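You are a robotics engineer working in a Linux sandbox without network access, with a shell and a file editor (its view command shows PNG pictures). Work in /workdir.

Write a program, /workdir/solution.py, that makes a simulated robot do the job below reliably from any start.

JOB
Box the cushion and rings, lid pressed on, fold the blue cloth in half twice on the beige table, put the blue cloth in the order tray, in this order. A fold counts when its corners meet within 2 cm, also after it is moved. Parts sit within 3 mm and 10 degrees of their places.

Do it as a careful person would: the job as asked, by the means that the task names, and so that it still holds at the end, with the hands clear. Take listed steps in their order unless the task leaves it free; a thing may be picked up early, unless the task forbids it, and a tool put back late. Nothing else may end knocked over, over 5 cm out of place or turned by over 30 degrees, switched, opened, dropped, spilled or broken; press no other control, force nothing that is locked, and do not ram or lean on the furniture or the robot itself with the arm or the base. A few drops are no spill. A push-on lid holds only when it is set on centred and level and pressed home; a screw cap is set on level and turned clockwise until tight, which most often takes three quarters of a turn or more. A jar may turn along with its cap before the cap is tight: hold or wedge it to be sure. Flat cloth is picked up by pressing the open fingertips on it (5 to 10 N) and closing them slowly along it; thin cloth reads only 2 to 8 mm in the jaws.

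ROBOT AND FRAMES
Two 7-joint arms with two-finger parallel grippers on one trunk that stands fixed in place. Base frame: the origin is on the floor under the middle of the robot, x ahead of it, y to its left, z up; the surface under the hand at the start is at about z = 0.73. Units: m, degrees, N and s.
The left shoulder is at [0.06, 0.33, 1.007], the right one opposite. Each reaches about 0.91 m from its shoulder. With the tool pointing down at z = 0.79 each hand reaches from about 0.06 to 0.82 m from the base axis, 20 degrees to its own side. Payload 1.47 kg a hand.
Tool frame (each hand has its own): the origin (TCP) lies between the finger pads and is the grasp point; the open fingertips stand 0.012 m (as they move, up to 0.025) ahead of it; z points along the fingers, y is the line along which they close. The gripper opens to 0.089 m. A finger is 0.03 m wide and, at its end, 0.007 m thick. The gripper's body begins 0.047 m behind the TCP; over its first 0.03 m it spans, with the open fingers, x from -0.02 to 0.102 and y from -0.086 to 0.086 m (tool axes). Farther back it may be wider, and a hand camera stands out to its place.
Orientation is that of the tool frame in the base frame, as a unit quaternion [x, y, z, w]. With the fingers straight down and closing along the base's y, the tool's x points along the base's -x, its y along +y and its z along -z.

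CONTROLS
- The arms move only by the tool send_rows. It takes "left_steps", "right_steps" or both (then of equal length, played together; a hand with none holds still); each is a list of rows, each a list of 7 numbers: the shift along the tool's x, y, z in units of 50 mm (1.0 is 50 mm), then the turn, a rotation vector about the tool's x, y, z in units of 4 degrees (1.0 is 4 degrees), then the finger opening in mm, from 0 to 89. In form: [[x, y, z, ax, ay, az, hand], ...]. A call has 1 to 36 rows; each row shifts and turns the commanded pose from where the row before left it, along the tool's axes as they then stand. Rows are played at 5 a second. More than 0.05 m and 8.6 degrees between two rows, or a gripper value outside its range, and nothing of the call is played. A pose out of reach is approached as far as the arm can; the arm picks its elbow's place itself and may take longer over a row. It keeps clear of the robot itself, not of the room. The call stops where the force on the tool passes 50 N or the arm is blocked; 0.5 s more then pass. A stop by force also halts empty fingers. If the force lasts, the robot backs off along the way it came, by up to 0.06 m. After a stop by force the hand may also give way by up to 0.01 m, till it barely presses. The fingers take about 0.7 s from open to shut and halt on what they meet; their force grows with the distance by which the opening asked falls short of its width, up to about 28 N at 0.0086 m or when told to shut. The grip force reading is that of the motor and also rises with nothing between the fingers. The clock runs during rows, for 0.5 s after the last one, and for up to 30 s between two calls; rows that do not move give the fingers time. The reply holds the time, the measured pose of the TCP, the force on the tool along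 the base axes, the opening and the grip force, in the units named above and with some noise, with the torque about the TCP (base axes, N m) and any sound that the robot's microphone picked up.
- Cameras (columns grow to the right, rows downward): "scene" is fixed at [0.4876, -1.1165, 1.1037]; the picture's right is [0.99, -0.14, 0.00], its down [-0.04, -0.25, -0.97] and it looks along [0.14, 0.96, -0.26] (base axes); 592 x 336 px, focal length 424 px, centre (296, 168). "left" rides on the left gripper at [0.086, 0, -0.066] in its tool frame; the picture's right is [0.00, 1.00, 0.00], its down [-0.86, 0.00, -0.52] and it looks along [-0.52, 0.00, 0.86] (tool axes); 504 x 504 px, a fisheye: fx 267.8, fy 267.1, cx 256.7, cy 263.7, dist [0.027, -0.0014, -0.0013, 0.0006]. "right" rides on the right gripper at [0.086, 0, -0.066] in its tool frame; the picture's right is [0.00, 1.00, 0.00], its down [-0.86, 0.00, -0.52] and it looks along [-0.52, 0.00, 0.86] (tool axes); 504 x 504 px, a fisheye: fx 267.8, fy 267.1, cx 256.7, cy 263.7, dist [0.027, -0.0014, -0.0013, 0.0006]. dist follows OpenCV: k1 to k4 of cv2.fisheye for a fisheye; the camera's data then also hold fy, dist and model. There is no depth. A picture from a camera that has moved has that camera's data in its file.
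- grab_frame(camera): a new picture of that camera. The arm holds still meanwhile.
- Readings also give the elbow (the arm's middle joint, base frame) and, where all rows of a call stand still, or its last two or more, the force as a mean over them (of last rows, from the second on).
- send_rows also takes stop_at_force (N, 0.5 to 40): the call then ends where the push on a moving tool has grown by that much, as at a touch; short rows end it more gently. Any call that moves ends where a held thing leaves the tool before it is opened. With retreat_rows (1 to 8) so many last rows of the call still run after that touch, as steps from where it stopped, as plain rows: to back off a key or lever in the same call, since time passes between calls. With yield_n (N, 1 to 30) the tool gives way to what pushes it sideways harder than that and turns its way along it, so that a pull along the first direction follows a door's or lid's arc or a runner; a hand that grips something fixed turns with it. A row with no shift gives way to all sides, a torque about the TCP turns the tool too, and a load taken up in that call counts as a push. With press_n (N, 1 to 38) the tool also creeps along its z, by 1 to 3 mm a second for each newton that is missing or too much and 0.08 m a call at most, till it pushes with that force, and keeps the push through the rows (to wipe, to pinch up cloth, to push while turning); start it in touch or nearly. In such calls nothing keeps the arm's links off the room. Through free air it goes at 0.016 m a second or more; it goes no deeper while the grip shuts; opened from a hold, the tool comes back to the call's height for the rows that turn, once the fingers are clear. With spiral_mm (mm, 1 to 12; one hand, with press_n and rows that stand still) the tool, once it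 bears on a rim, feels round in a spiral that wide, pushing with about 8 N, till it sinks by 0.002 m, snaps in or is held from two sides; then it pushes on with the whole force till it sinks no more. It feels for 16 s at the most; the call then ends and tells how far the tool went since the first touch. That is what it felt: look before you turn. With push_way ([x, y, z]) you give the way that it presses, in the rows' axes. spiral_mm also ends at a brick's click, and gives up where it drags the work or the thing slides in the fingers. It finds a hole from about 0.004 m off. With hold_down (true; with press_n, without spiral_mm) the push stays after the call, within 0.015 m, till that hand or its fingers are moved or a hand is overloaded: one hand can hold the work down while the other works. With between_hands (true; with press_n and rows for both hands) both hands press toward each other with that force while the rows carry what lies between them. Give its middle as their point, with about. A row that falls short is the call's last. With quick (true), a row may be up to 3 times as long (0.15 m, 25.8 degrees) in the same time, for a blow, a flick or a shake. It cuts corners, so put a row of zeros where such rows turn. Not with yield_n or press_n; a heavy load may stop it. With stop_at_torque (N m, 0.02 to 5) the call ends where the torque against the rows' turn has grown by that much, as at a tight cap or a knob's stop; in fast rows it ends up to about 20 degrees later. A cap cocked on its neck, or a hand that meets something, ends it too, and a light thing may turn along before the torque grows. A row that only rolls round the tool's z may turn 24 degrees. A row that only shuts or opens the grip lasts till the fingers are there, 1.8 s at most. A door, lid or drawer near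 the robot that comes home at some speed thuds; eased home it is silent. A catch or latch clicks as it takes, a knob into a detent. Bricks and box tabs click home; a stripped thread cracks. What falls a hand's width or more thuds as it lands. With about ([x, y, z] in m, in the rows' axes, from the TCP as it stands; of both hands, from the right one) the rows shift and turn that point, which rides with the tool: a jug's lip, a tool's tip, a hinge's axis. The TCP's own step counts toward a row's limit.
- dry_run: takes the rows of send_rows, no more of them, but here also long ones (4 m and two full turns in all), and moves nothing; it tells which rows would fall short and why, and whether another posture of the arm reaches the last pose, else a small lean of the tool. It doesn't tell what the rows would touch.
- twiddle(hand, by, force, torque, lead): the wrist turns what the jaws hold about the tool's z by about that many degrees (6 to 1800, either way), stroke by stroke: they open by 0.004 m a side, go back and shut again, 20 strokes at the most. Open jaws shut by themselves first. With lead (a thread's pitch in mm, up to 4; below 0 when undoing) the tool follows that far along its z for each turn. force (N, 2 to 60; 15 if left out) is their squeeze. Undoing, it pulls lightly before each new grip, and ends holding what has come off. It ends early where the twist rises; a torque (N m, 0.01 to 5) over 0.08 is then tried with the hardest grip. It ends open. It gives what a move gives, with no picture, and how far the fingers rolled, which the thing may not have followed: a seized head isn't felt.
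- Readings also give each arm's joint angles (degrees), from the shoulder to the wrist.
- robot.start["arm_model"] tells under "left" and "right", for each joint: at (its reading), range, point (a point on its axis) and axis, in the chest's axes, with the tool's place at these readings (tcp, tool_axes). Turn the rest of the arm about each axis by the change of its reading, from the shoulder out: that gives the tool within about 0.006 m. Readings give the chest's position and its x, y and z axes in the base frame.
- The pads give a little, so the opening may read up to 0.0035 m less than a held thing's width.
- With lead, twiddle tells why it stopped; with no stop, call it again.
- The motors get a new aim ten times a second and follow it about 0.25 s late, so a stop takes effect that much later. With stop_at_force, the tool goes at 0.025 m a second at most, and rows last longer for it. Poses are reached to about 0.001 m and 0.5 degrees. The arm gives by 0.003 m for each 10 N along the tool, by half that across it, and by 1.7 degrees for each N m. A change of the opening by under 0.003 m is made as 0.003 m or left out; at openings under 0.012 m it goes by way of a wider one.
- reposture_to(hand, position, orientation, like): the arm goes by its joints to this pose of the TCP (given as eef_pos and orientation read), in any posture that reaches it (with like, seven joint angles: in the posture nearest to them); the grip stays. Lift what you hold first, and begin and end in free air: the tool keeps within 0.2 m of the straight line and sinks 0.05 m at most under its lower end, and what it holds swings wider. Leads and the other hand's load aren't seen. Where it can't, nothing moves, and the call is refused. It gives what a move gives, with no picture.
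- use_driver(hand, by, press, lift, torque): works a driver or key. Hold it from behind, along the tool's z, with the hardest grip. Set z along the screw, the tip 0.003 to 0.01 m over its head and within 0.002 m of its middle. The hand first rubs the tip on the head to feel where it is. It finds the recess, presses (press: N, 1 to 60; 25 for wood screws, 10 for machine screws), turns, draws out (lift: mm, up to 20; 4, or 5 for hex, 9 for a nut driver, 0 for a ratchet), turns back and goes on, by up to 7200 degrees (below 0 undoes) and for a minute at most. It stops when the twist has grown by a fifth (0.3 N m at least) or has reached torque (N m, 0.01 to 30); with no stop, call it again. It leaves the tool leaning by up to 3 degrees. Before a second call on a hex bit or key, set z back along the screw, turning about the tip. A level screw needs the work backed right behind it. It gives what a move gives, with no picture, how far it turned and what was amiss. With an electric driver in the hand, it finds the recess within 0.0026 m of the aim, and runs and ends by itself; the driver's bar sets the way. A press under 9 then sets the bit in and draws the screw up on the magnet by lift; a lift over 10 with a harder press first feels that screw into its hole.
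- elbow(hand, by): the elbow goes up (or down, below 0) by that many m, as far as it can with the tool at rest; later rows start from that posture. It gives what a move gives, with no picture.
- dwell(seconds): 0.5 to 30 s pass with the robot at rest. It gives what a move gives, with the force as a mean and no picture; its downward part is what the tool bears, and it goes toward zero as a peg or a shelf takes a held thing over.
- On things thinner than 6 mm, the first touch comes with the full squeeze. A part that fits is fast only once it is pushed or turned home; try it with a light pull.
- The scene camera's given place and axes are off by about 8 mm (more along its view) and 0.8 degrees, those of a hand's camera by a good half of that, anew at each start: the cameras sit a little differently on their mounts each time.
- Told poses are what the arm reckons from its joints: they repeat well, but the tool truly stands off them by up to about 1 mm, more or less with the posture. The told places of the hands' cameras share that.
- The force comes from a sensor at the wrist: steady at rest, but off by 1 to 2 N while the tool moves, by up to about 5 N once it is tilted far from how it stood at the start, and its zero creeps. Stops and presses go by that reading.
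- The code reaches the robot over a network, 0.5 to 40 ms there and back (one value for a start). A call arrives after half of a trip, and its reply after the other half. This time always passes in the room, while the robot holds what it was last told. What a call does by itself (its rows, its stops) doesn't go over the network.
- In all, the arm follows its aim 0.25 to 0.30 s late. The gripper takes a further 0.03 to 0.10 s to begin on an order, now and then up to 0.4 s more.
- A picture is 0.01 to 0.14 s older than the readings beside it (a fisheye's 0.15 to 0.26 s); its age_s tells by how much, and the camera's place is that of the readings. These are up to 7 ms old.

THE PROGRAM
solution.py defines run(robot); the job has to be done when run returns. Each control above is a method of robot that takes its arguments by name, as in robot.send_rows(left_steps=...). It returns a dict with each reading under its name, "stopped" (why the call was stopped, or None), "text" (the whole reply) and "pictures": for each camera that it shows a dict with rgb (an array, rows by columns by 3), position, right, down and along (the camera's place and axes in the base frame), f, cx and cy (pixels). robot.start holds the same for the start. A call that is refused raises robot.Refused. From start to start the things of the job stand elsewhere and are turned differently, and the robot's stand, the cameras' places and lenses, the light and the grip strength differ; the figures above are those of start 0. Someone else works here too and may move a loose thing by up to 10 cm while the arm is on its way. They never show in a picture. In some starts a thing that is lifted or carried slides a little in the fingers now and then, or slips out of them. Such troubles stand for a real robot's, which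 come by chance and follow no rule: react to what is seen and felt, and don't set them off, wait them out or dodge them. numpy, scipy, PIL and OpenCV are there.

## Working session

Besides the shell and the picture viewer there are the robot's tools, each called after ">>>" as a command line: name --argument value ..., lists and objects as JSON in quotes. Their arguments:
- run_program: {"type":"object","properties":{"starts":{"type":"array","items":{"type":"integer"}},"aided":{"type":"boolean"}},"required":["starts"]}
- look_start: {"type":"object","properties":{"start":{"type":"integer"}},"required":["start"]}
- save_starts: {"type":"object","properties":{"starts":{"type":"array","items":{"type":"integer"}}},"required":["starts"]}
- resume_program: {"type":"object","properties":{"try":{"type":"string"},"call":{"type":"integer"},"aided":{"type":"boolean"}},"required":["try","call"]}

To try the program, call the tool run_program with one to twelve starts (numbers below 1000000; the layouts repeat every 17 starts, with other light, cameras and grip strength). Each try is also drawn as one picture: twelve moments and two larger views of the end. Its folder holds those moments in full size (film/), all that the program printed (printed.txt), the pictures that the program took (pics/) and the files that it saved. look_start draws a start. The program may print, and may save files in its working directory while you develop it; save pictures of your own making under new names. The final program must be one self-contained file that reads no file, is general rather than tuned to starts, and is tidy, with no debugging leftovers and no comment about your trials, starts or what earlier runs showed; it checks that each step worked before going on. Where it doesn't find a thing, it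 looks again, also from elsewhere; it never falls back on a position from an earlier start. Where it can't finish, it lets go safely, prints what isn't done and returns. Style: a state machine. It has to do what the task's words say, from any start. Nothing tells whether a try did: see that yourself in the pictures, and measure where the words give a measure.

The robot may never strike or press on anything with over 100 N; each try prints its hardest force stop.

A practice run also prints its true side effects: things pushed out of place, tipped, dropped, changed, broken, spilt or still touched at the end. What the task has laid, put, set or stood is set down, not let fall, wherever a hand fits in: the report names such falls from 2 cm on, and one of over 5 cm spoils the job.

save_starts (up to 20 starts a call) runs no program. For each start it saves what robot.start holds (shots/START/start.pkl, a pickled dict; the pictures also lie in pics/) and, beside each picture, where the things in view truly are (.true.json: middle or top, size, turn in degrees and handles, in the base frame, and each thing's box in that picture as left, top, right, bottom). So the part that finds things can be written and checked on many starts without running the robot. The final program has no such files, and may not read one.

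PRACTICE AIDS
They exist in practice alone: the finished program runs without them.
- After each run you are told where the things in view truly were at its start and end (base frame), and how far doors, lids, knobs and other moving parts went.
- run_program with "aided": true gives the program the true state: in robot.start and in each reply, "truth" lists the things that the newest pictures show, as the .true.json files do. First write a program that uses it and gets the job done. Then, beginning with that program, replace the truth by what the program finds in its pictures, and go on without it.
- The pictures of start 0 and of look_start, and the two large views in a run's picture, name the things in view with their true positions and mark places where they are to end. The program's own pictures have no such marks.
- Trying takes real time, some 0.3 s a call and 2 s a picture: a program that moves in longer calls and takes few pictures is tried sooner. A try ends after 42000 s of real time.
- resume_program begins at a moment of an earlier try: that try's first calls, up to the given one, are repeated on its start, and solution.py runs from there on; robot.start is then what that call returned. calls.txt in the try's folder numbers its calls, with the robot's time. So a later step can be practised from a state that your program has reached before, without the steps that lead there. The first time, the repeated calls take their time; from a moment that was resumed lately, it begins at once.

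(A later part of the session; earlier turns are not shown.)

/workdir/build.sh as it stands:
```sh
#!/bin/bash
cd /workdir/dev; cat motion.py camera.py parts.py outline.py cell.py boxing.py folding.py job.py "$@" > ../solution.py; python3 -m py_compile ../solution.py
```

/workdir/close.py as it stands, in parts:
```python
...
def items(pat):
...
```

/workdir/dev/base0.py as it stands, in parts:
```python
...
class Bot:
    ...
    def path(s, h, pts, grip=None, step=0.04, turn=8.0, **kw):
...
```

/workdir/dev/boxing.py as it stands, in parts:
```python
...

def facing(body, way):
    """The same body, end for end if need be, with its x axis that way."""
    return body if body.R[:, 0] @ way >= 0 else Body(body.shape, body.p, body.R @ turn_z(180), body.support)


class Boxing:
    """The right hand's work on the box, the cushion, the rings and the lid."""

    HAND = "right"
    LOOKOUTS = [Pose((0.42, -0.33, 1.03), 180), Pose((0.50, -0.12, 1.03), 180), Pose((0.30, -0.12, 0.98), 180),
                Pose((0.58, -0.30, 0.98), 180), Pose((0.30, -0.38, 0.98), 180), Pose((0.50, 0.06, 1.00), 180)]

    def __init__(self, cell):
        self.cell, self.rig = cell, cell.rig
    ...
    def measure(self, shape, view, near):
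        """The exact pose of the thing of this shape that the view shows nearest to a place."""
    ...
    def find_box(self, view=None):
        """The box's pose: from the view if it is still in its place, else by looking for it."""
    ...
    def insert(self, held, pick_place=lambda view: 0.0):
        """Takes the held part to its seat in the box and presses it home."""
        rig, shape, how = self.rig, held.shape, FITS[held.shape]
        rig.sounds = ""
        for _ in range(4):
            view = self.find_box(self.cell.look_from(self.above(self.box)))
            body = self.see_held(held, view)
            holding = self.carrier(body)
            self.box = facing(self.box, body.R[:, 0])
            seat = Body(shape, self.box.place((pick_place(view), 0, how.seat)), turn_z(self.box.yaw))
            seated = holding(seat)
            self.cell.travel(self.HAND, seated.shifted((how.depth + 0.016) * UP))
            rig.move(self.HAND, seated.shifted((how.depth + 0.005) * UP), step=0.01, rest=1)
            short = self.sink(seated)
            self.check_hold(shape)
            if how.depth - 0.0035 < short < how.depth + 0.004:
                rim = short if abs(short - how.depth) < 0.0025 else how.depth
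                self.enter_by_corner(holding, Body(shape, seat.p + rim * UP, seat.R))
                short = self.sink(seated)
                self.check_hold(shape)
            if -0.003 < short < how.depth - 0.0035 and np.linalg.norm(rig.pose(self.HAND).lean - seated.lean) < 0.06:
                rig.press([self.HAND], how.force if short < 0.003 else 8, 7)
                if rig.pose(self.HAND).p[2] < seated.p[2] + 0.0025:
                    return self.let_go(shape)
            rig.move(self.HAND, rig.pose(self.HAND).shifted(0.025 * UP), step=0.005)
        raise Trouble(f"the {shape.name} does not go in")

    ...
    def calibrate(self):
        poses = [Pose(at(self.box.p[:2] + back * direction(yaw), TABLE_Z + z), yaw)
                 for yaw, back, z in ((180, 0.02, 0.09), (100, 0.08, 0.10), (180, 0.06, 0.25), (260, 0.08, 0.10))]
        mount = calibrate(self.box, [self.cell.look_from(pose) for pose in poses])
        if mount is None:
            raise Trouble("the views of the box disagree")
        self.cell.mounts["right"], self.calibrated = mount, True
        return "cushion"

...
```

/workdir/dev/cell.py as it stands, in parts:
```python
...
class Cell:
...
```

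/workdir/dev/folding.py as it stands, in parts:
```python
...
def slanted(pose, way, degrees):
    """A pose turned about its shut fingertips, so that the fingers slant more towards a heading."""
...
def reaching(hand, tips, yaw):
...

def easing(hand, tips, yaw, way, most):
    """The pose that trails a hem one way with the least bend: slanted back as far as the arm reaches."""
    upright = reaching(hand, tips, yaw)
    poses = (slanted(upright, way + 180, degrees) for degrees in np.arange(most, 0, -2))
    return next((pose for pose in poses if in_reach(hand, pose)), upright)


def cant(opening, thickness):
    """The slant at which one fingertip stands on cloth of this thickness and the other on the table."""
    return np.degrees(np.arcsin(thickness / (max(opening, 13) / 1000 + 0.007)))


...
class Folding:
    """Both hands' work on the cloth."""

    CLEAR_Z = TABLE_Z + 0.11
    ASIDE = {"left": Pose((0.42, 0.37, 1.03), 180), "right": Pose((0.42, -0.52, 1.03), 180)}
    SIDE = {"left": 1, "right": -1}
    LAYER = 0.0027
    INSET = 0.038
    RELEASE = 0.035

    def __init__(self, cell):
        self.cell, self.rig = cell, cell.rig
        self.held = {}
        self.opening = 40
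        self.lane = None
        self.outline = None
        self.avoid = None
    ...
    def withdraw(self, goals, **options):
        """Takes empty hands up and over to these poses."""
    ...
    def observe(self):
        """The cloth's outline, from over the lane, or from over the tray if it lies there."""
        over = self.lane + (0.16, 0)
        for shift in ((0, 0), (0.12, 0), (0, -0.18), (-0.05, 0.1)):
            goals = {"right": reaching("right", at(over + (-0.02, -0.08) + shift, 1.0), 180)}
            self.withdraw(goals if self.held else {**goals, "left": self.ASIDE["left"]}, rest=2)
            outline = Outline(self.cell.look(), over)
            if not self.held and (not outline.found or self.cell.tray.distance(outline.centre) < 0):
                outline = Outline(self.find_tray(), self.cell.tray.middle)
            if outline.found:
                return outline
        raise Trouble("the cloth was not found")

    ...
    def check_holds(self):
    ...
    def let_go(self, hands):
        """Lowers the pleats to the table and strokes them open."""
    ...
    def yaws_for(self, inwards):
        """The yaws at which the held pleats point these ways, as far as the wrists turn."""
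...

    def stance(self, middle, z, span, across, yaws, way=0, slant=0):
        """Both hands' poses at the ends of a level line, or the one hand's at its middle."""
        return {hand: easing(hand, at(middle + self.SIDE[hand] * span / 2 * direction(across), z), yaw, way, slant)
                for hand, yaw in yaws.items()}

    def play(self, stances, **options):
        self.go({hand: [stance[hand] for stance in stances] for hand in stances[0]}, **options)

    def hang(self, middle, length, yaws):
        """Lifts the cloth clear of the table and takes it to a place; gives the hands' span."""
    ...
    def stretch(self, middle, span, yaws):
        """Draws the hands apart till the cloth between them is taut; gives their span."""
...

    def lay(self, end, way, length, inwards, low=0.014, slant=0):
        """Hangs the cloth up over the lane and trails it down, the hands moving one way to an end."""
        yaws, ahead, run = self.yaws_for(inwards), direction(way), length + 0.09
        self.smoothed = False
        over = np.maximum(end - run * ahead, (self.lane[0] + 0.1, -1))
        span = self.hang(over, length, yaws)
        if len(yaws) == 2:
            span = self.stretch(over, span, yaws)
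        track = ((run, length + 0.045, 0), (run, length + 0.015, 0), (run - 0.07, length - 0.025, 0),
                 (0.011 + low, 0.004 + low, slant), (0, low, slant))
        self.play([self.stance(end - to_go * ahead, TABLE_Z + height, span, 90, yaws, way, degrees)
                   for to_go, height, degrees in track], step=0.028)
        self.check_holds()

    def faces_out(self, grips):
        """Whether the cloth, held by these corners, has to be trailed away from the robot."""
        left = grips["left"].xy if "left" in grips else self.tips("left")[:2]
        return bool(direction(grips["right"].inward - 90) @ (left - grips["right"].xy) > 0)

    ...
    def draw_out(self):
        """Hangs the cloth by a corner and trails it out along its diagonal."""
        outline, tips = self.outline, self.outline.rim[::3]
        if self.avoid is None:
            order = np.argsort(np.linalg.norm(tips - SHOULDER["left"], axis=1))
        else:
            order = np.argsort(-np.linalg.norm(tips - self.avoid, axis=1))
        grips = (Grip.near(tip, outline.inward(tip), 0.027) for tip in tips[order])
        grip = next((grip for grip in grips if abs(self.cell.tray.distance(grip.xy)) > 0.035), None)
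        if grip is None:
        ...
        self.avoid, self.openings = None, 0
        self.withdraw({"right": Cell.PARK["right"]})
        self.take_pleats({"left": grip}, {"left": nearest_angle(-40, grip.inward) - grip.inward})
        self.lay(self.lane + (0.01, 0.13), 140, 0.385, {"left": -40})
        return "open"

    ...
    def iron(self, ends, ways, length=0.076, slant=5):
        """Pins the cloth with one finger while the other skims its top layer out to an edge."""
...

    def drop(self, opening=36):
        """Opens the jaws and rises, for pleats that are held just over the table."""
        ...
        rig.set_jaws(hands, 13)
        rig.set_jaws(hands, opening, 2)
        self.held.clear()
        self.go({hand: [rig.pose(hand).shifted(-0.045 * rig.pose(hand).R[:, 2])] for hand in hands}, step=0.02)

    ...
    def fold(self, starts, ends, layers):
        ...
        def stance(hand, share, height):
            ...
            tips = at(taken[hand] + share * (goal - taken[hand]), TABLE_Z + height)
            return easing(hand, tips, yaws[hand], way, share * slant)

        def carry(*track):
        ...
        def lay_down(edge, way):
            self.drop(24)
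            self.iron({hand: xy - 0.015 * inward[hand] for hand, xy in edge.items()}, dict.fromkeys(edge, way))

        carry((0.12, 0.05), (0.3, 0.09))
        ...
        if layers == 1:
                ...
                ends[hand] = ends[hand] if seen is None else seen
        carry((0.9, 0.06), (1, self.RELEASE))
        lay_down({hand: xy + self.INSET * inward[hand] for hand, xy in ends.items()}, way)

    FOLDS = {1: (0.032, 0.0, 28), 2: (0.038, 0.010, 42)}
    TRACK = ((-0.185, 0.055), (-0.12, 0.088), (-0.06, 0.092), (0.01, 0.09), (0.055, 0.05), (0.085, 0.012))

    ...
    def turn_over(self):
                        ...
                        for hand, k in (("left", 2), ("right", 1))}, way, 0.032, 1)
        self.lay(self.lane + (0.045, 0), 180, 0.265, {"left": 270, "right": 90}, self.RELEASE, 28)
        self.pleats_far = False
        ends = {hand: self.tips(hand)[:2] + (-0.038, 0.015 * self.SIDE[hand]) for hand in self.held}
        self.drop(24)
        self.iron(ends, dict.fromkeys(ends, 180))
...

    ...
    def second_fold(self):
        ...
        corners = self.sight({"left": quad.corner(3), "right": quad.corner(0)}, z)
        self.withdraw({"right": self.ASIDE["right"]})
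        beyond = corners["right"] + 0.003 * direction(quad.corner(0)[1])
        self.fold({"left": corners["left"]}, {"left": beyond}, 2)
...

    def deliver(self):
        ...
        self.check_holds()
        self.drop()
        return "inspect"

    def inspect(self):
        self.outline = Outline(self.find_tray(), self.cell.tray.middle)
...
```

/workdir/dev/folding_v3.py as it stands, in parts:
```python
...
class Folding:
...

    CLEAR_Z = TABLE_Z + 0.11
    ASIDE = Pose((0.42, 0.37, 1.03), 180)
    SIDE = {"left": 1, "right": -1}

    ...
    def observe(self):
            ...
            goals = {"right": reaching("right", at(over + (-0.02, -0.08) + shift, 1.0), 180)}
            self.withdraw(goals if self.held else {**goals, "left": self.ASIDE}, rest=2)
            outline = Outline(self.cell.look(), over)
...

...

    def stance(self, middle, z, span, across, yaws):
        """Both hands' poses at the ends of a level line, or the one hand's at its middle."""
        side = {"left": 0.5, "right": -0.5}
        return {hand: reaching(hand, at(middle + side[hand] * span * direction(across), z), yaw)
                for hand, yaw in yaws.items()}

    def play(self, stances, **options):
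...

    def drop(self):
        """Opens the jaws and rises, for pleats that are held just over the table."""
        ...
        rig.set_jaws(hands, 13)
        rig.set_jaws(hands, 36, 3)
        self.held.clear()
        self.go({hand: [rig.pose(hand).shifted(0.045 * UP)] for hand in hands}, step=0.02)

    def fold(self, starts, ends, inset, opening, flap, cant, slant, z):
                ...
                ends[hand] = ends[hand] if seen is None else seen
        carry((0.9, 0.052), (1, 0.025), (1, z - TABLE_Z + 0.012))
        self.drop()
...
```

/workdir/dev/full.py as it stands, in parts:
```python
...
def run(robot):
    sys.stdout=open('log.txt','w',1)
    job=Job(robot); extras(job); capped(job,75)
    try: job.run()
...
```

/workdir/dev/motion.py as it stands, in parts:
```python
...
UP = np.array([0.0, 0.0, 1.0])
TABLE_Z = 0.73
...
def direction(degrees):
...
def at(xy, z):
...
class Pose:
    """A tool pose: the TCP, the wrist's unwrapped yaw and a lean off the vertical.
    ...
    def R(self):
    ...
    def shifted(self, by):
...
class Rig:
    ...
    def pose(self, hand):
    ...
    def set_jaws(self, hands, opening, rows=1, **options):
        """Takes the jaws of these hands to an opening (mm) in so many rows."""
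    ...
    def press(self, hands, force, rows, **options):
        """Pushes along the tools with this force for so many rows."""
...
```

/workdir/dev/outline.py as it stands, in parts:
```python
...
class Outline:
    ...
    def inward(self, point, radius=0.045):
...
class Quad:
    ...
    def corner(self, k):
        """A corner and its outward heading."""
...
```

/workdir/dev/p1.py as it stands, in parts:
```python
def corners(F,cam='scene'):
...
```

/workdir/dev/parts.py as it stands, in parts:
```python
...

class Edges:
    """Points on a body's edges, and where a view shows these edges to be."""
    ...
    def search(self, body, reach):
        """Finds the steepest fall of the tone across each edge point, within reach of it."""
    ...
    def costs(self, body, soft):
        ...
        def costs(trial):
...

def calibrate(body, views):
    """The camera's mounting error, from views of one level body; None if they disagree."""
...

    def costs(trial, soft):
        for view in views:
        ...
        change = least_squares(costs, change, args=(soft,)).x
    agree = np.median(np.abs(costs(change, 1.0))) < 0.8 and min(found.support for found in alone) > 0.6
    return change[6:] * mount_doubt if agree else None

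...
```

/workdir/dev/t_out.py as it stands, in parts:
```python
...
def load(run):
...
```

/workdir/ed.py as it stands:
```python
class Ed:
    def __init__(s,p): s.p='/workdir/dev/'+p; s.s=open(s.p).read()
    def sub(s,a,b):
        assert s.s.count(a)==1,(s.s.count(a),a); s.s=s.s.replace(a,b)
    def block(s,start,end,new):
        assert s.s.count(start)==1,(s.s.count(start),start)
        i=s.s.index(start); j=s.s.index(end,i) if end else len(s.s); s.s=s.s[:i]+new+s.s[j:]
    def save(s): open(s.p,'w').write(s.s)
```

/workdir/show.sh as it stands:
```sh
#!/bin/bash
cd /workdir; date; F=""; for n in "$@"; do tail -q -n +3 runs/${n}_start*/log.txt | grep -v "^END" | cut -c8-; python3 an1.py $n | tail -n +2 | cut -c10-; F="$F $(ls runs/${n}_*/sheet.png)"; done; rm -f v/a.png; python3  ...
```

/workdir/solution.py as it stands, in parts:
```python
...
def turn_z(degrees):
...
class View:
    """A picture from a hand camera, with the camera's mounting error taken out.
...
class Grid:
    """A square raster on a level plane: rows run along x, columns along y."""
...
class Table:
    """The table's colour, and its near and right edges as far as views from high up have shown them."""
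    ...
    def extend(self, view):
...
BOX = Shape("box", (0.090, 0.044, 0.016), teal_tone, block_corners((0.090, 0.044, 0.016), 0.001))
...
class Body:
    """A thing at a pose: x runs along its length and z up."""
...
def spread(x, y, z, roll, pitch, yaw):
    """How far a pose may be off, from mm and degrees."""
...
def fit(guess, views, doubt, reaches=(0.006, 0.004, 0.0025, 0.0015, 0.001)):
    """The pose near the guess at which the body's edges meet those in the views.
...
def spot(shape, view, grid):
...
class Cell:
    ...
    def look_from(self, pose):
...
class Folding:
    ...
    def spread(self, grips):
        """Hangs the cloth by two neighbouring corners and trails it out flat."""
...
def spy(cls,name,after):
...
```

>>> resume_program --try "069_start37" --call 249 --aided true

```text
start 37: the program ran to its end; ended at 447 s after 28 calls; force stops 0; side effects: none; picture: runs/078_start37/film.png
truly, at the start (base frame, m): ring box middle [0.292, -0.216, 0.747], turned 126.0 degrees; ring cushion middle [0.439, -0.122, 0.751], turned -162.0 degrees; copper ring middle [0.392, -0.191, 0.75], turned 118.0 degrees; copper ring middle [0.266, -0.353, 0.741], turned -18.0 degrees; copper ring middle [0.324, -0.357, 0.741], turned 132.0 degrees; ring box lid middle [0.292, -0.05, 0.754], turned -125.0 degrees; blue cloth middle [0.431, 0.129, 0.746], its own corners [[0.494, 0.043, 0.731], [0.43, 0.132, 0.731], [0.338, 0.237, 0.731], [0.498, 0.132, 0.731]], 28% lying open; beige table top [0.596, 0.152, 0.73], turned 90.0 degrees; order tray top [0.382, 0.446, 0.734], turned -100.0 degrees; grey work board middle [0.377, -0.156, 0.737], turned -75.0 degrees; order tray middle [0.382, 0.446, 0.744], turned -100.0 degrees
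truly, at the end (base frame, m): ring box middle [0.609, -0.26, 0.738], turned -177.0 degrees; ring box lid middle [0.609, -0.26, 0.762], turned -177.0 degrees; blue cloth middle [0.406, 0.133, 0.733], its own corners [[0.332, -0.022, 0.745], [0.327, -0.019, 0.731], [0.336, 0.285, 0.731], [0.348, 0.284, 0.752]], 50% lying open; beige table top [0.596, 0.152, 0.73], turned 90.0 degrees; order tray top [0.382, 0.446, 0.734], turned -100.0 degrees; grey work board middle [0.377, -0.157, 0.737], turned -75.0 degrees; order tray middle [0.382, 0.446, 0.744], turned -100.0 degrees; black work board middle [0.636, -0.143, 0.516], turned -90.0 degrees; purple bead middle [0.574, -0.238, 0.521], turned -90.0 degrees
```

>>> resume_program --try "069_start42" --call 283 --aided true

```text
start 42: the program ran to its end; ended at 627 s after 111 calls; force stops 0; side effects: none; picture: runs/079_start42/film.png
truly, at the start (base frame, m): ring box middle [0.622, -0.084, 0.744], turned 16.0 degrees; ring cushion middle [0.443, -0.346, 0.742], turned 151.0 degrees; copper ring middle [0.515, -0.189, 0.75], turned 81.0 degrees; copper ring middle [0.401, -0.079, 0.75], turned -85.0 degrees; copper ring middle [0.511, -0.086, 0.75], turned 179.0 degrees; ring box lid middle [0.64, -0.166, 0.751], turned 18.0 degrees; blue cloth middle [0.474, 0.145, 0.747], its own corners [[0.54, 0.068, 0.732], [0.479, 0.16, 0.731], [0.395, 0.243, 0.731], [0.532, 0.136, 0.731]], 26% lying open; beige table top [0.696, 0.152, 0.73], turned 90.0 degrees; order tray top [0.529, 0.445, 0.734], turned -113.0 degrees; grey work board middle [0.503, -0.155, 0.737], turned -86.0 degrees; order tray middle [0.529, 0.445, 0.744], turned -113.0 degrees
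truly, at the end (base frame, m): ring box middle [0.714, -0.266, 0.738], turned 4.0 degrees; ring box lid middle [0.714, -0.266, 0.762], turned 4.0 degrees; blue cloth middle [0.524, 0.443, 0.74], its own corners [[0.57, 0.34, 0.743], [0.568, 0.338, 0.737], [0.555, 0.352, 0.75], [0.564, 0.355, 0.743]], 26% lying open; beige table top [0.696, 0.152, 0.73], turned 90.0 degrees; order tray top [0.529, 0.445, 0.734], turned -113.0 degrees; order tray middle [0.529, 0.445, 0.744], turned -113.0 degrees; grey work board middle [0.501, -0.161, 0.737], turned -84.0 degrees
```

```bash
cd /workdir && S=0.75 ./show.sh 078 079; python3 an2.py 078; python3 an2.py 079
```

```text
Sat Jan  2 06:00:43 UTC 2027
observe top1 cover 1.08 true [312, 310, 300, 310] quad [314, 310, 310, 309] flaw 8
pinch l 2.5mm 23N r 2.8mm 6N
28, 28]
send {'left hand out of reach, approached as far as the arm can': "row 1 (row 1: the arm would meet the robot's body; short by 0.015 m and 0.0 degrees)"} 
 a hand cannot reach its place
observe top1 cover 1.06 true [308, 308, 300, 308] quad [302, 308, 312, 311] flaw 8
pinch l 2.3mm 28N r 2.3mm 12N
28, 28]
  first_ dropped  10,-1,16 18,-3,19 slid 1,-1 3,5
  first_ ironed   3,-2,12 10,-1,19 slid 1,1 3,4
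observe top2 cover 0.54 true [304, 13, 303, 21] quad [154, 319, 155, 309] flaw 9
  second pinched  3,-2,12 10,272,29 -1,270,15 slid 0,0
pinch l 3.1mm 28N
42]
  second dropped  -1,-1,9 6,9,8 1,22,20 slid 0,-1
  second ironed   -3,-1,8 4,10,7 -3,15,13 slid 1,-2 XY 16 3D 20
observe top3 cover 0.29 true [13, 9, 20, 10] quad [152, 164, 167, 161] flaw 6
  delive before   -3,-1,8 4,10,7 -3,15,13 XY 16 3D 20
  delive pinched  -3,-2,8 2,11,6 -5,17,12 XY 19 3D 21
pinch l 4.3mm 28N
0]
  delive landed   3,2,6 -4,16,4 -12,12,10 XY 18 3D 20
  delive dropped  2,2,6 -4,17,6 -13,14,13 XY 19 3D 23
  delive final    2,2,6 -4,17,6 -13,14,13 XY 19 3D 23
inspect top4 cover 0.30 true [16, 7, 23, 12] quad [172, 169, 157, 159] flaw 9 in tray -0.034
r (  0,  3) 308 | (-29, 37) | ( 33, 40) | (  4, 38) (-23, 18) (-29, 15) (-30, 15) | (  1,  1) | (  3, -2, 12)
l (  0,  0) 308 | (-31,-35) | ( 30,-39) | (  3, 37) (-14, 20) (-20, 20) (-22, 19) | (  3,  4) | ( 10, -1, 19)
37 0.382 0.451 80.5
42 0.539 0.442 66.9 turn 44->111 len 187->193 from [0.52 0.1 ] shift(along,across,z) [[4, -4, -2], [7, -8, -2], [7, -9, -2]]
```

View /workdir/v/a.png

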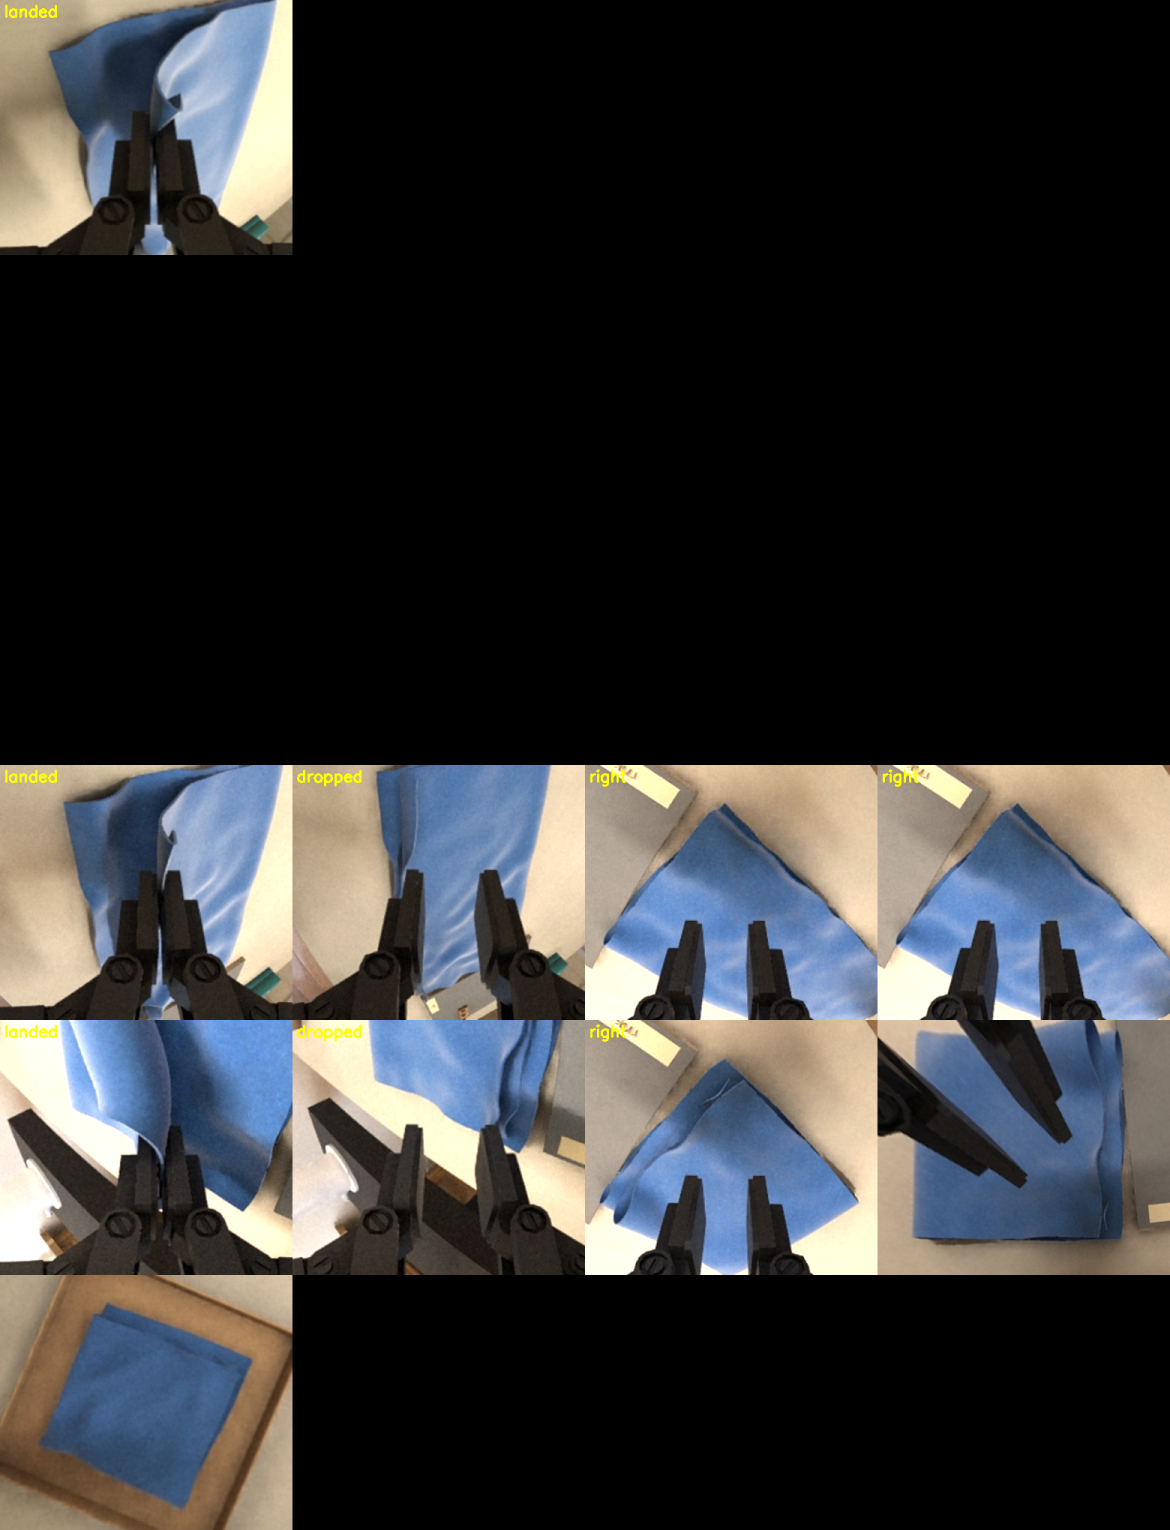

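```bash
cd /workdir && python3 - <<'E'
import sys; sys.path.insert(0,'/workdir')
from ed import Ed
e=Ed('folding.py')
e.sub("INSET = 0.038\n    RELEASE = 0.035","INSET = 0.04")
e.block("def easing(","def cant(","")
e.sub("shifted(-0.045 * rig.pose(hand).R[:, 2])","shifted(0.045 * UP)")
e.sub("rig.set_jaws(hands, opening, 2)","rig.set_jaws(hands, 36, 3)")
e.sub("def drop(self, opening=36):","def drop(self):")
e.sub("return easing(hand, tips, yaws[hand], way, share * slant)","return slanted(reaching(hand, tips, yaws[hand]), way + 180, share * slant)")
e.sub('''            self.drop(24)
            self.iron({hand: xy - 0.015 * inward[hand] for hand, xy in edge.items()}, dict.fromkeys(edge, way))
''','''            self.drop()
            for aside in (0.02, -0.02):
                self.iron({hand: xy + aside * inward[hand] for hand, xy in edge.items()}, dict.fromkeys(edge, way))
''')
e.sub("carry((0.9, 0.06), (1, self.RELEASE))","carry((0.9, 0.052), (1, 0.025), (1, z - TABLE_Z + 0.012))")
e.sub("FOLDS = {1: (0.032, 0.0, 28), 2: (0.038, 0.010, 42)}","FOLDS = {1: (0.032, -0.002, 12), 2: (0.038, 0.006, 20)}")
e.sub('''        self.withdraw({"right": self.ASIDE["right"]})
        beyond = corners["right"] + 0.003 * direction(quad.corner(0)[1])''','''        self.withdraw({"right": Cell.PARK["right"]})
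        beyond = corners["right"] + 0.004 * direction(quad.corner(0)[1] - 45)''')
e.sub('ASIDE = {"left": Pose((0.42, 0.37, 1.03), 180), "right": Pose((0.42, -0.52, 1.03), 180)}',"ASIDE = Pose((0.42, 0.37, 1.03), 180)")
e.sub('"left": self.ASIDE["left"]}','"left": self.ASIDE}')
e.block("    def lay(self","    def faces_out(",'''    def lay(self, end, way, length, inwards):
        """Hangs the cloth up over the lane and trails it down, the hands moving one way to an end."""
        yaws, ahead, run = self.yaws_for(inwards), direction(way), length + 0.09
        self.smoothed = False
        over = np.maximum(end - run * ahead, (self.lane[0] + 0.1, -1))
        span = self.hang(over, length, yaws)
        if len(yaws) == 2:
            span = self.stretch(over, span, yaws)
        track = ((run, length + 0.045), (run, length + 0.015), (run - 0.07, length - 0.025), (0.025, 0.018), (0, 0.014))
        self.play([self.stance(end - to_go * ahead, TABLE_Z + height, span, 90, yaws) for to_go, height in track],
                  step=0.028)
        self.check_holds()

''')
e.block("    def stance(self","    def play(",'''    def stance(self, middle, z, span, across, yaws):
        """Both hands' poses at the ends of a level line, or the one hand's at its middle."""
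        return {hand: reaching(hand, at(middle + self.SIDE[hand] * span / 2 * direction(across), z), yaw)
                for hand, yaw in yaws.items()}

''')
e.sub(''', self.RELEASE, 28)''',''')''')
e.sub('''(-0.038, 0.015 * self.SIDE[hand]) for hand in self.held}
        self.drop(24)''','''(-0.036, 0.015 * self.SIDE[hand]) for hand in self.held}
        self.drop()''')
e.save()
e=Ed('boxing.py')
e.sub('''            if -0.003 < short < how.depth - 0.0035 and np.linalg.norm(rig.pose(self.HAND).lean - seated.lean) < 0.06:
                rig.press([self.HAND], how.force if short < 0.003 else 8, 7)
                if rig.pose(self.HAND).p[2] < seated.p[2] + 0.0025:
                    return self.let_go(shape)
''','''            entered = -0.003 < short < how.depth - 0.0035 and np.linalg.norm(rig.pose(self.HAND).lean - seated.lean) < 0.06
            if entered:
                rig.press([self.HAND], how.force if short < 0.003 else 8, 7)
            if "snap" in rig.sounds or entered and rig.pose(self.HAND).p[2] < seated.p[2] + 0.0025:
                return self.let_go(shape)
''')
e.save()
E
./build.sh; sed -n 1,40p runs/069_start45/log.txt | cut -c1-170; grep -n "lid" runs/069_start43/log.txt | head -12 | cut -c1-200; ls -la runs/069_start45/*.pkl
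```

```text
survey
   0.0 begin
   9.2 free_place (np.float64(0.045), array([ 0.6037, -0.2848]))
   9.2 free_place (np.float64(0.0631547198183005), array([ 0.6252, -0.2972]))
set box
   9.2 begin
  13.0 measure box [0.4999 0.0172 0.74  ] yaw 89.7 tilt 1.0 sup 1.00 err [6.9 6.2 2. ] -0.3 truetilt 0
  21.8 shut w 0.0432 F 27.4
  25.8 see_held box [ 0.6252 -0.3036  0.7943] yaw -0.1 tilt 1.8 sup 0.76 err [ 5.2 -5.6  1.3] -0.1 truetilt 1 inhand [-0.2  6.  16.7] was [-0.3  0.  15.5]
calibrate
  33.2 begin
  trouble: the views of the box disagree
calibrate
  49.1 begin
  trouble: the views of the box disagree
calibrate
  67.9 begin
  trouble: the views of the box disagree
calibrate
  84.8 begin
  trouble: the views of the box disagree
not done: the step 'calibrate' and all that follows it
END 98
62:lid
64: 164.3 measure lid [ 0.4137 -0.4207  0.7525] yaw -42.1 tilt 9.0 sup 1.00 err [-0.3  0.3  0.5] -0.1 truetilt 9
67: 173.9 see_held lid [ 0.5009 -0.3742  0.8171] yaw 3.6 tilt 0.3 sup 0.81 err [-1.1 -0.2  0.1] 0.6 truetilt 1 inhand [ 0.  -0.1 22.9] was [-0.1  0.  22.6]
75:lid
77: 227.3 measure lid [ 0.4139 -0.4217  0.7687] yaw -41.2 tilt 9.5 sup 1.00 err [-0.1  0.3 -0.3] 0.8 truetilt 10
83:lid
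85: 271.7 measure lid [ 0.4131 -0.4211  0.7686] yaw -41.3 tilt 9.5 sup 1.00 err [ 0.1 -0.1 -0.4] 0.7 truetilt 10
90:lid
92: 316.3 measure lid [ 0.4138 -0.4208  0.7687] yaw -40.6 tilt 9.6 sup 1.00 err [ 0.8  0.2 -0.3] 0.4 truetilt 10
97:lid
99: 363.2 measure lid [ 0.4142 -0.4205  0.7692] yaw -40.1 tilt 9.9 sup 1.00 err [0.2 0.5 0.2] -0.1 truetilt 10
104:lid
-rw-r--r-- 1 agent agent        5 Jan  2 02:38 runs/069_start45/close.pkl
-rw-r--r-- 1 agent agent        5 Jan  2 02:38 runs/069_start45/rec.pkl
-rw-r--r-- 1 agent agent 19139062 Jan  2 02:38 runs/069_start45/spy.pkl
-rw-r--r-- 1 agent agent        5 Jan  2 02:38 runs/069_start45/spya.pkl
```

```bash
cd /workdir && cat > dev/t_cal.py <<'E'
import sys,pickle,glob; sys.path.insert(0,'/workdir')
from solution import *
def views_of(path):
    P=pickle.load(open(path,'rb')); T=Table(); out=[]
    v=View(P[0][2],np.zeros(6),T); T.extend(v)
    for t,c,pic,tr,rd in P: out.append((t,View(pic,np.zeros(6),T,T.colour),tr))
    return out
if __name__=='__main__':
    V=[v for v in views_of('runs/069_start45/spy.pkl') if v[0]>33][:4]
    box=Body(BOX,(0.6252,-0.2972,0.738),np.eye(3))
    for t,v,tr in V:
        c=[x for x in tr if x['name']=='ring box'][0]
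        a=fit(box,[v],spread(6,6,4,1,1,3),(0.009,0.006,0.004,0.002,0.001))
        print(t,c['centre'],c['yaw'],(a.p-c['centre']).round(4),round(a.yaw,1),round(a.support,2))
        for g in spot(BOX,v,Grid(box.p,0.13,0.001)):
            b=fit(Body(BOX,at(g.p,0.738),g.R),[v],spread(8,8,4,1,1,6)); print('   spot',(g.p-c['centre']).round(4),(b.p-c['centre']).round(4),round(b.support,2))
E
python3 dev/t_cal.py
```

```text
34.6 [0.62, -0.29, 0.738] 0.0 [ 0.0046 -0.006   0.0013] -0.1 1.0
   spot [ 0.0107 -0.0062  0.005 ] [ 0.0046 -0.006   0.0013] 1.0
38.2 [0.62, -0.29, 0.738] 0.0 [-0.0052 -0.0077  0.002 ] 0.0 1.0
   spot [-0.0043 -0.0077  0.005 ] [-0.0052 -0.0077  0.002 ] 1.0
41.7 [0.62, -0.29, 0.738] 0.0 [ 0.0074 -0.0068  0.002 ] -0.0 1.0
   spot [ 0.0082 -0.0067  0.005 ] [ 0.0074 -0.0068  0.0021] 1.0
44.9 [0.62, -0.29, 0.738] 0.0 [ 0.0072 -0.003   0.0024] 0.0 0.54
   spot [0.0072 0.0048 0.005 ] [0.0071 0.0052 0.0023] 1.0
```

```bash
cd /workdir && python3 - <<'E'
import sys; sys.path.insert(0,'/workdir')
from ed import Ed
e=Ed('parts.py')
e.block("def calibrate(body, views)","    def costs(trial, soft)",'''def calibrate(body, views, sightings):
    """The camera's mounting error, from where each view shows one level body; None if they disagree."""
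    body_doubt, mount_doubt = spread(20, 20, 0.2, 0.2, 0.2, 10), spread(4, 4, 4, 0.5, 0.5, 0.5)
    edges = [Edges(view, facing(seen, body.R[:, 0]), 0.001) for view, seen in zip(views, sightings)]

''')
e.sub('''    agree = np.median(np.abs(costs(change, 1.0))) < 0.8 and min(found.support for found in alone) > 0.6
    return change[6:] * mount_doubt if agree else None''','''    agree = np.percentile(np.abs(costs(change, 1.0)), 85) < 1.1
    return change[6:] * mount_doubt if agree else None''')
e.sub('''class Edges:''','''def facing(body, way):
    """The same body, end for end if need be, with its x axis that way."""
    return body if body.R[:, 0] @ way >= 0 else Body(body.shape, body.p, body.R @ turn_z(180), body.support)


class Edges:''')
e.save()
e=Ed('boxing.py')
e.block("def facing(body","class Boxing","")
e.sub('''        mount = calibrate(self.box, [self.cell.look_from(pose) for pose in poses])
        if mount is None:
''','''        views = [self.cell.look_from(pose) for pose in poses]
        seen = [self.measure(BOX, view, self.box.p) for view in views]
        mount = calibrate(self.box, views, seen) if all(body and body.support > 0.6 for body in seen) else None
        if mount is None:
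            self.find_box()
''')
e.save()
E
./build.sh; cat > dev/t_cal2.py <<'E'
import sys; sys.path.insert(0,'/workdir/dev')
from t_cal import *
import solution,re
class C: rig=None
B=Boxing(C)
for d in sorted(glob.glob('runs/069_start*')):
    log=open(d+'/log.txt').read(); t0=float(re.search(r'calibrate\n *([\d.]+) begin',log).group(1)); m=re.search(r'calibrate (\[.*)',log)
    p=d+'/spya.pkl'
    if len(open(p,'rb').read(100))<50: p=d+'/spy.pkl'
    V=[v for v in views_of(p) if v[0]>t0][:4]
    c=[x for x in V[0][2] if x['name']=='ring box'][0]; box=Body(BOX,np.array(c['centre'])+(0.005,-0.007,0),np.eye(3))
    views=[v[1] for v in V]; seen=[B.measure(BOX,v,box.p) for v in views]
    op=np.percentile; got=[]
    np.percentile=lambda a,q:(got.append(op(a,q)),got[-1])[1]
    M=calibrate(box,views,seen); np.percentile=op
    print(d[-2:],[round(b.support,2) for b in seen],round(got[-1],2),None if M is None else ((M[:3]*1000).round(1),np.degrees(M[3:]).round(2)),m and m.group(1))
E
python3 dev/t_cal2.py | sed 's/np.float64//g; s/array//g'
```

```text
34 [(0.98), (1.0), (1.0), (1.0)] 0.37 (([ 3.9, -1.6,  8.2]), ([-0.19, -0.26,  0.03])) [ 3.9 -1.6  8.2] [-0.19 -0.25  0.03]
35 [(1.0), (1.0), (1.0), (1.0)] 0.37 (([-0.9,  1.3,  7.9]), ([0.06, 0.21, 0.09])) [-0.9  1.3  7.9] [0.07 0.21 0.08]
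36 [(1.0), (1.0), (1.0), (1.0)] 0.43 (([-4.5,  3.4,  2.5]), ([-0.03,  0.55, -0.56])) [-4.5  3.4  2.5] [-0.03  0.55 -0.56]
37 [(1.0), (1.0), (1.0), (1.0)] 0.42 (([-0.7,  1.6,  0.5]), ([ 0.32,  0.46, -0.12])) [-0.7  1.6  0.5] [ 0.32  0.47 -0.12]
38 [(1.0), (1.0), (1.0), (1.0)] 0.36 (([ 3.5,  1.1, -0.2]), ([-0.03,  0.31, -0.03])) [ 3.5  1.1 -0.2] [-0.03  0.31 -0.03]
39 [(1.0), (1.0), (1.0), (1.0)] 0.36 (([-1.3,  3. ,  0.3]), ([ 0.1 ,  0.05, -0.44])) [-1.3  3.   0.3] [ 0.1   0.06 -0.44]
40 [(1.0), (1.0), (1.0), (1.0)] 0.4 (([ 1.2,  0.7, -3.1]), ([-0.1 ,  0.18, -0.17])) [ 1.2  0.7 -3.1] [-0.1   0.18 -0.17]
41 [(1.0), (1.0), (1.0), (1.0)] 0.34 (([ -2.2,   3.9, -11.6]), ([-0.16, -0.03,  0.78])) [ -2.2   4.2 -11.5] [-0.06 -0.03  0.78]
42 [(1.0), (1.0), (1.0), (1.0)] 0.37 (([4.2, 3.7, 5.5]), ([ 0.55, -0.26, -0.17])) [4.2 3.7 5.5] [ 0.55 -0.26 -0.17]
43 [(1.0), (1.0), (1.0), (1.0)] 0.59 (([-2.6,  2.4,  2.9]), ([ 0.23,  0.21, -0.4 ])) [-2.6  2.4  2.9] [ 0.23  0.21 -0.4 ]
44 [(1.0), (1.0), (1.0), (1.0)] 0.47 (([-1.3,  4. , -5.6]), ([-0.09, -0.02,  0.07])) [-1.3  4.  -5.6] [-0.1  -0.02  0.07]
45 [(1.0), (1.0), (1.0), (1.0)] 0.41 (([-5.7,  3.6,  5. ]), ([-0.31, -0.01, -0.35])) None
```

```bash
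cd /workdir && sed -i 's/85) < 1.1/85) < 0.9/' dev/parts.py && sed -i 's/capped(job,75)/capped(job,45)/' dev/full.py && ./build.sh spy.py spyc.py full.py && cat > sum.py <<'E'
import sys,glob,re
for d in sorted(glob.glob(f'runs/{sys.argv[1]}*'),key=lambda d:int(d.split('start')[1])):
    try: L=open(d+'/log.txt').read()
    except: continue
    A,_,B=L.partition('\nlane\n'); out=[]
    tr=[x[:38] for x in re.findall(r'trouble: (.*)',A)]
    for l in B.split('\n'):
        l=re.sub(r'^ *[\d.]+ +','',l)
        if l in('draw out','open','turn out','smooth','turn over','first fold','second fold','deliver'): out.append({'draw out':'D','open':'o','turn out':'U','smooth':'s','turn over':'T','first fold':'\n   F1','second fold':'\n   F2','deliver':'\n   DL'}[l])
        elif l.startswith('observe'): m=re.search(r'cover (\S+)',l); q=re.search(r'flaw (\d+)',l); out.append((m.group(1)[1:] if m and m.group(1)[0]=='0' else m.group(1) if m else 'none')+(f'/{q.group(1)}' if q else ''))
        elif 'trouble' in l: out.append('!'+l.split('trouble: ')[1][:34]+'!')
        elif 'ironed' in l:
            x=re.sub(r' slid \S+( -?\d+,-?\d+)?','',l.split('ironed')[1].strip())
            if out[-1].startswith('['): out.pop()
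            out.append('['+x+']')
        elif 'final' in l: out.append('{'+l.split('final')[1].strip()+'}')
        elif l.startswith('pinch') and ('F2' in out[-1] or 'DL' in out[-1]): out.append('w'+l.split()[2][:-2])
        elif l.startswith(('done','not done')): out.append(l[:30])
    s=' '.join(out); n=int(sys.argv[2]) if len(sys.argv)>2 else 420
    print(d.split('start')[1],*tr[:4],s[:n].replace('\n  ','|'), '...' if len(s)>n else '')
E
```

```text
(no output)
```

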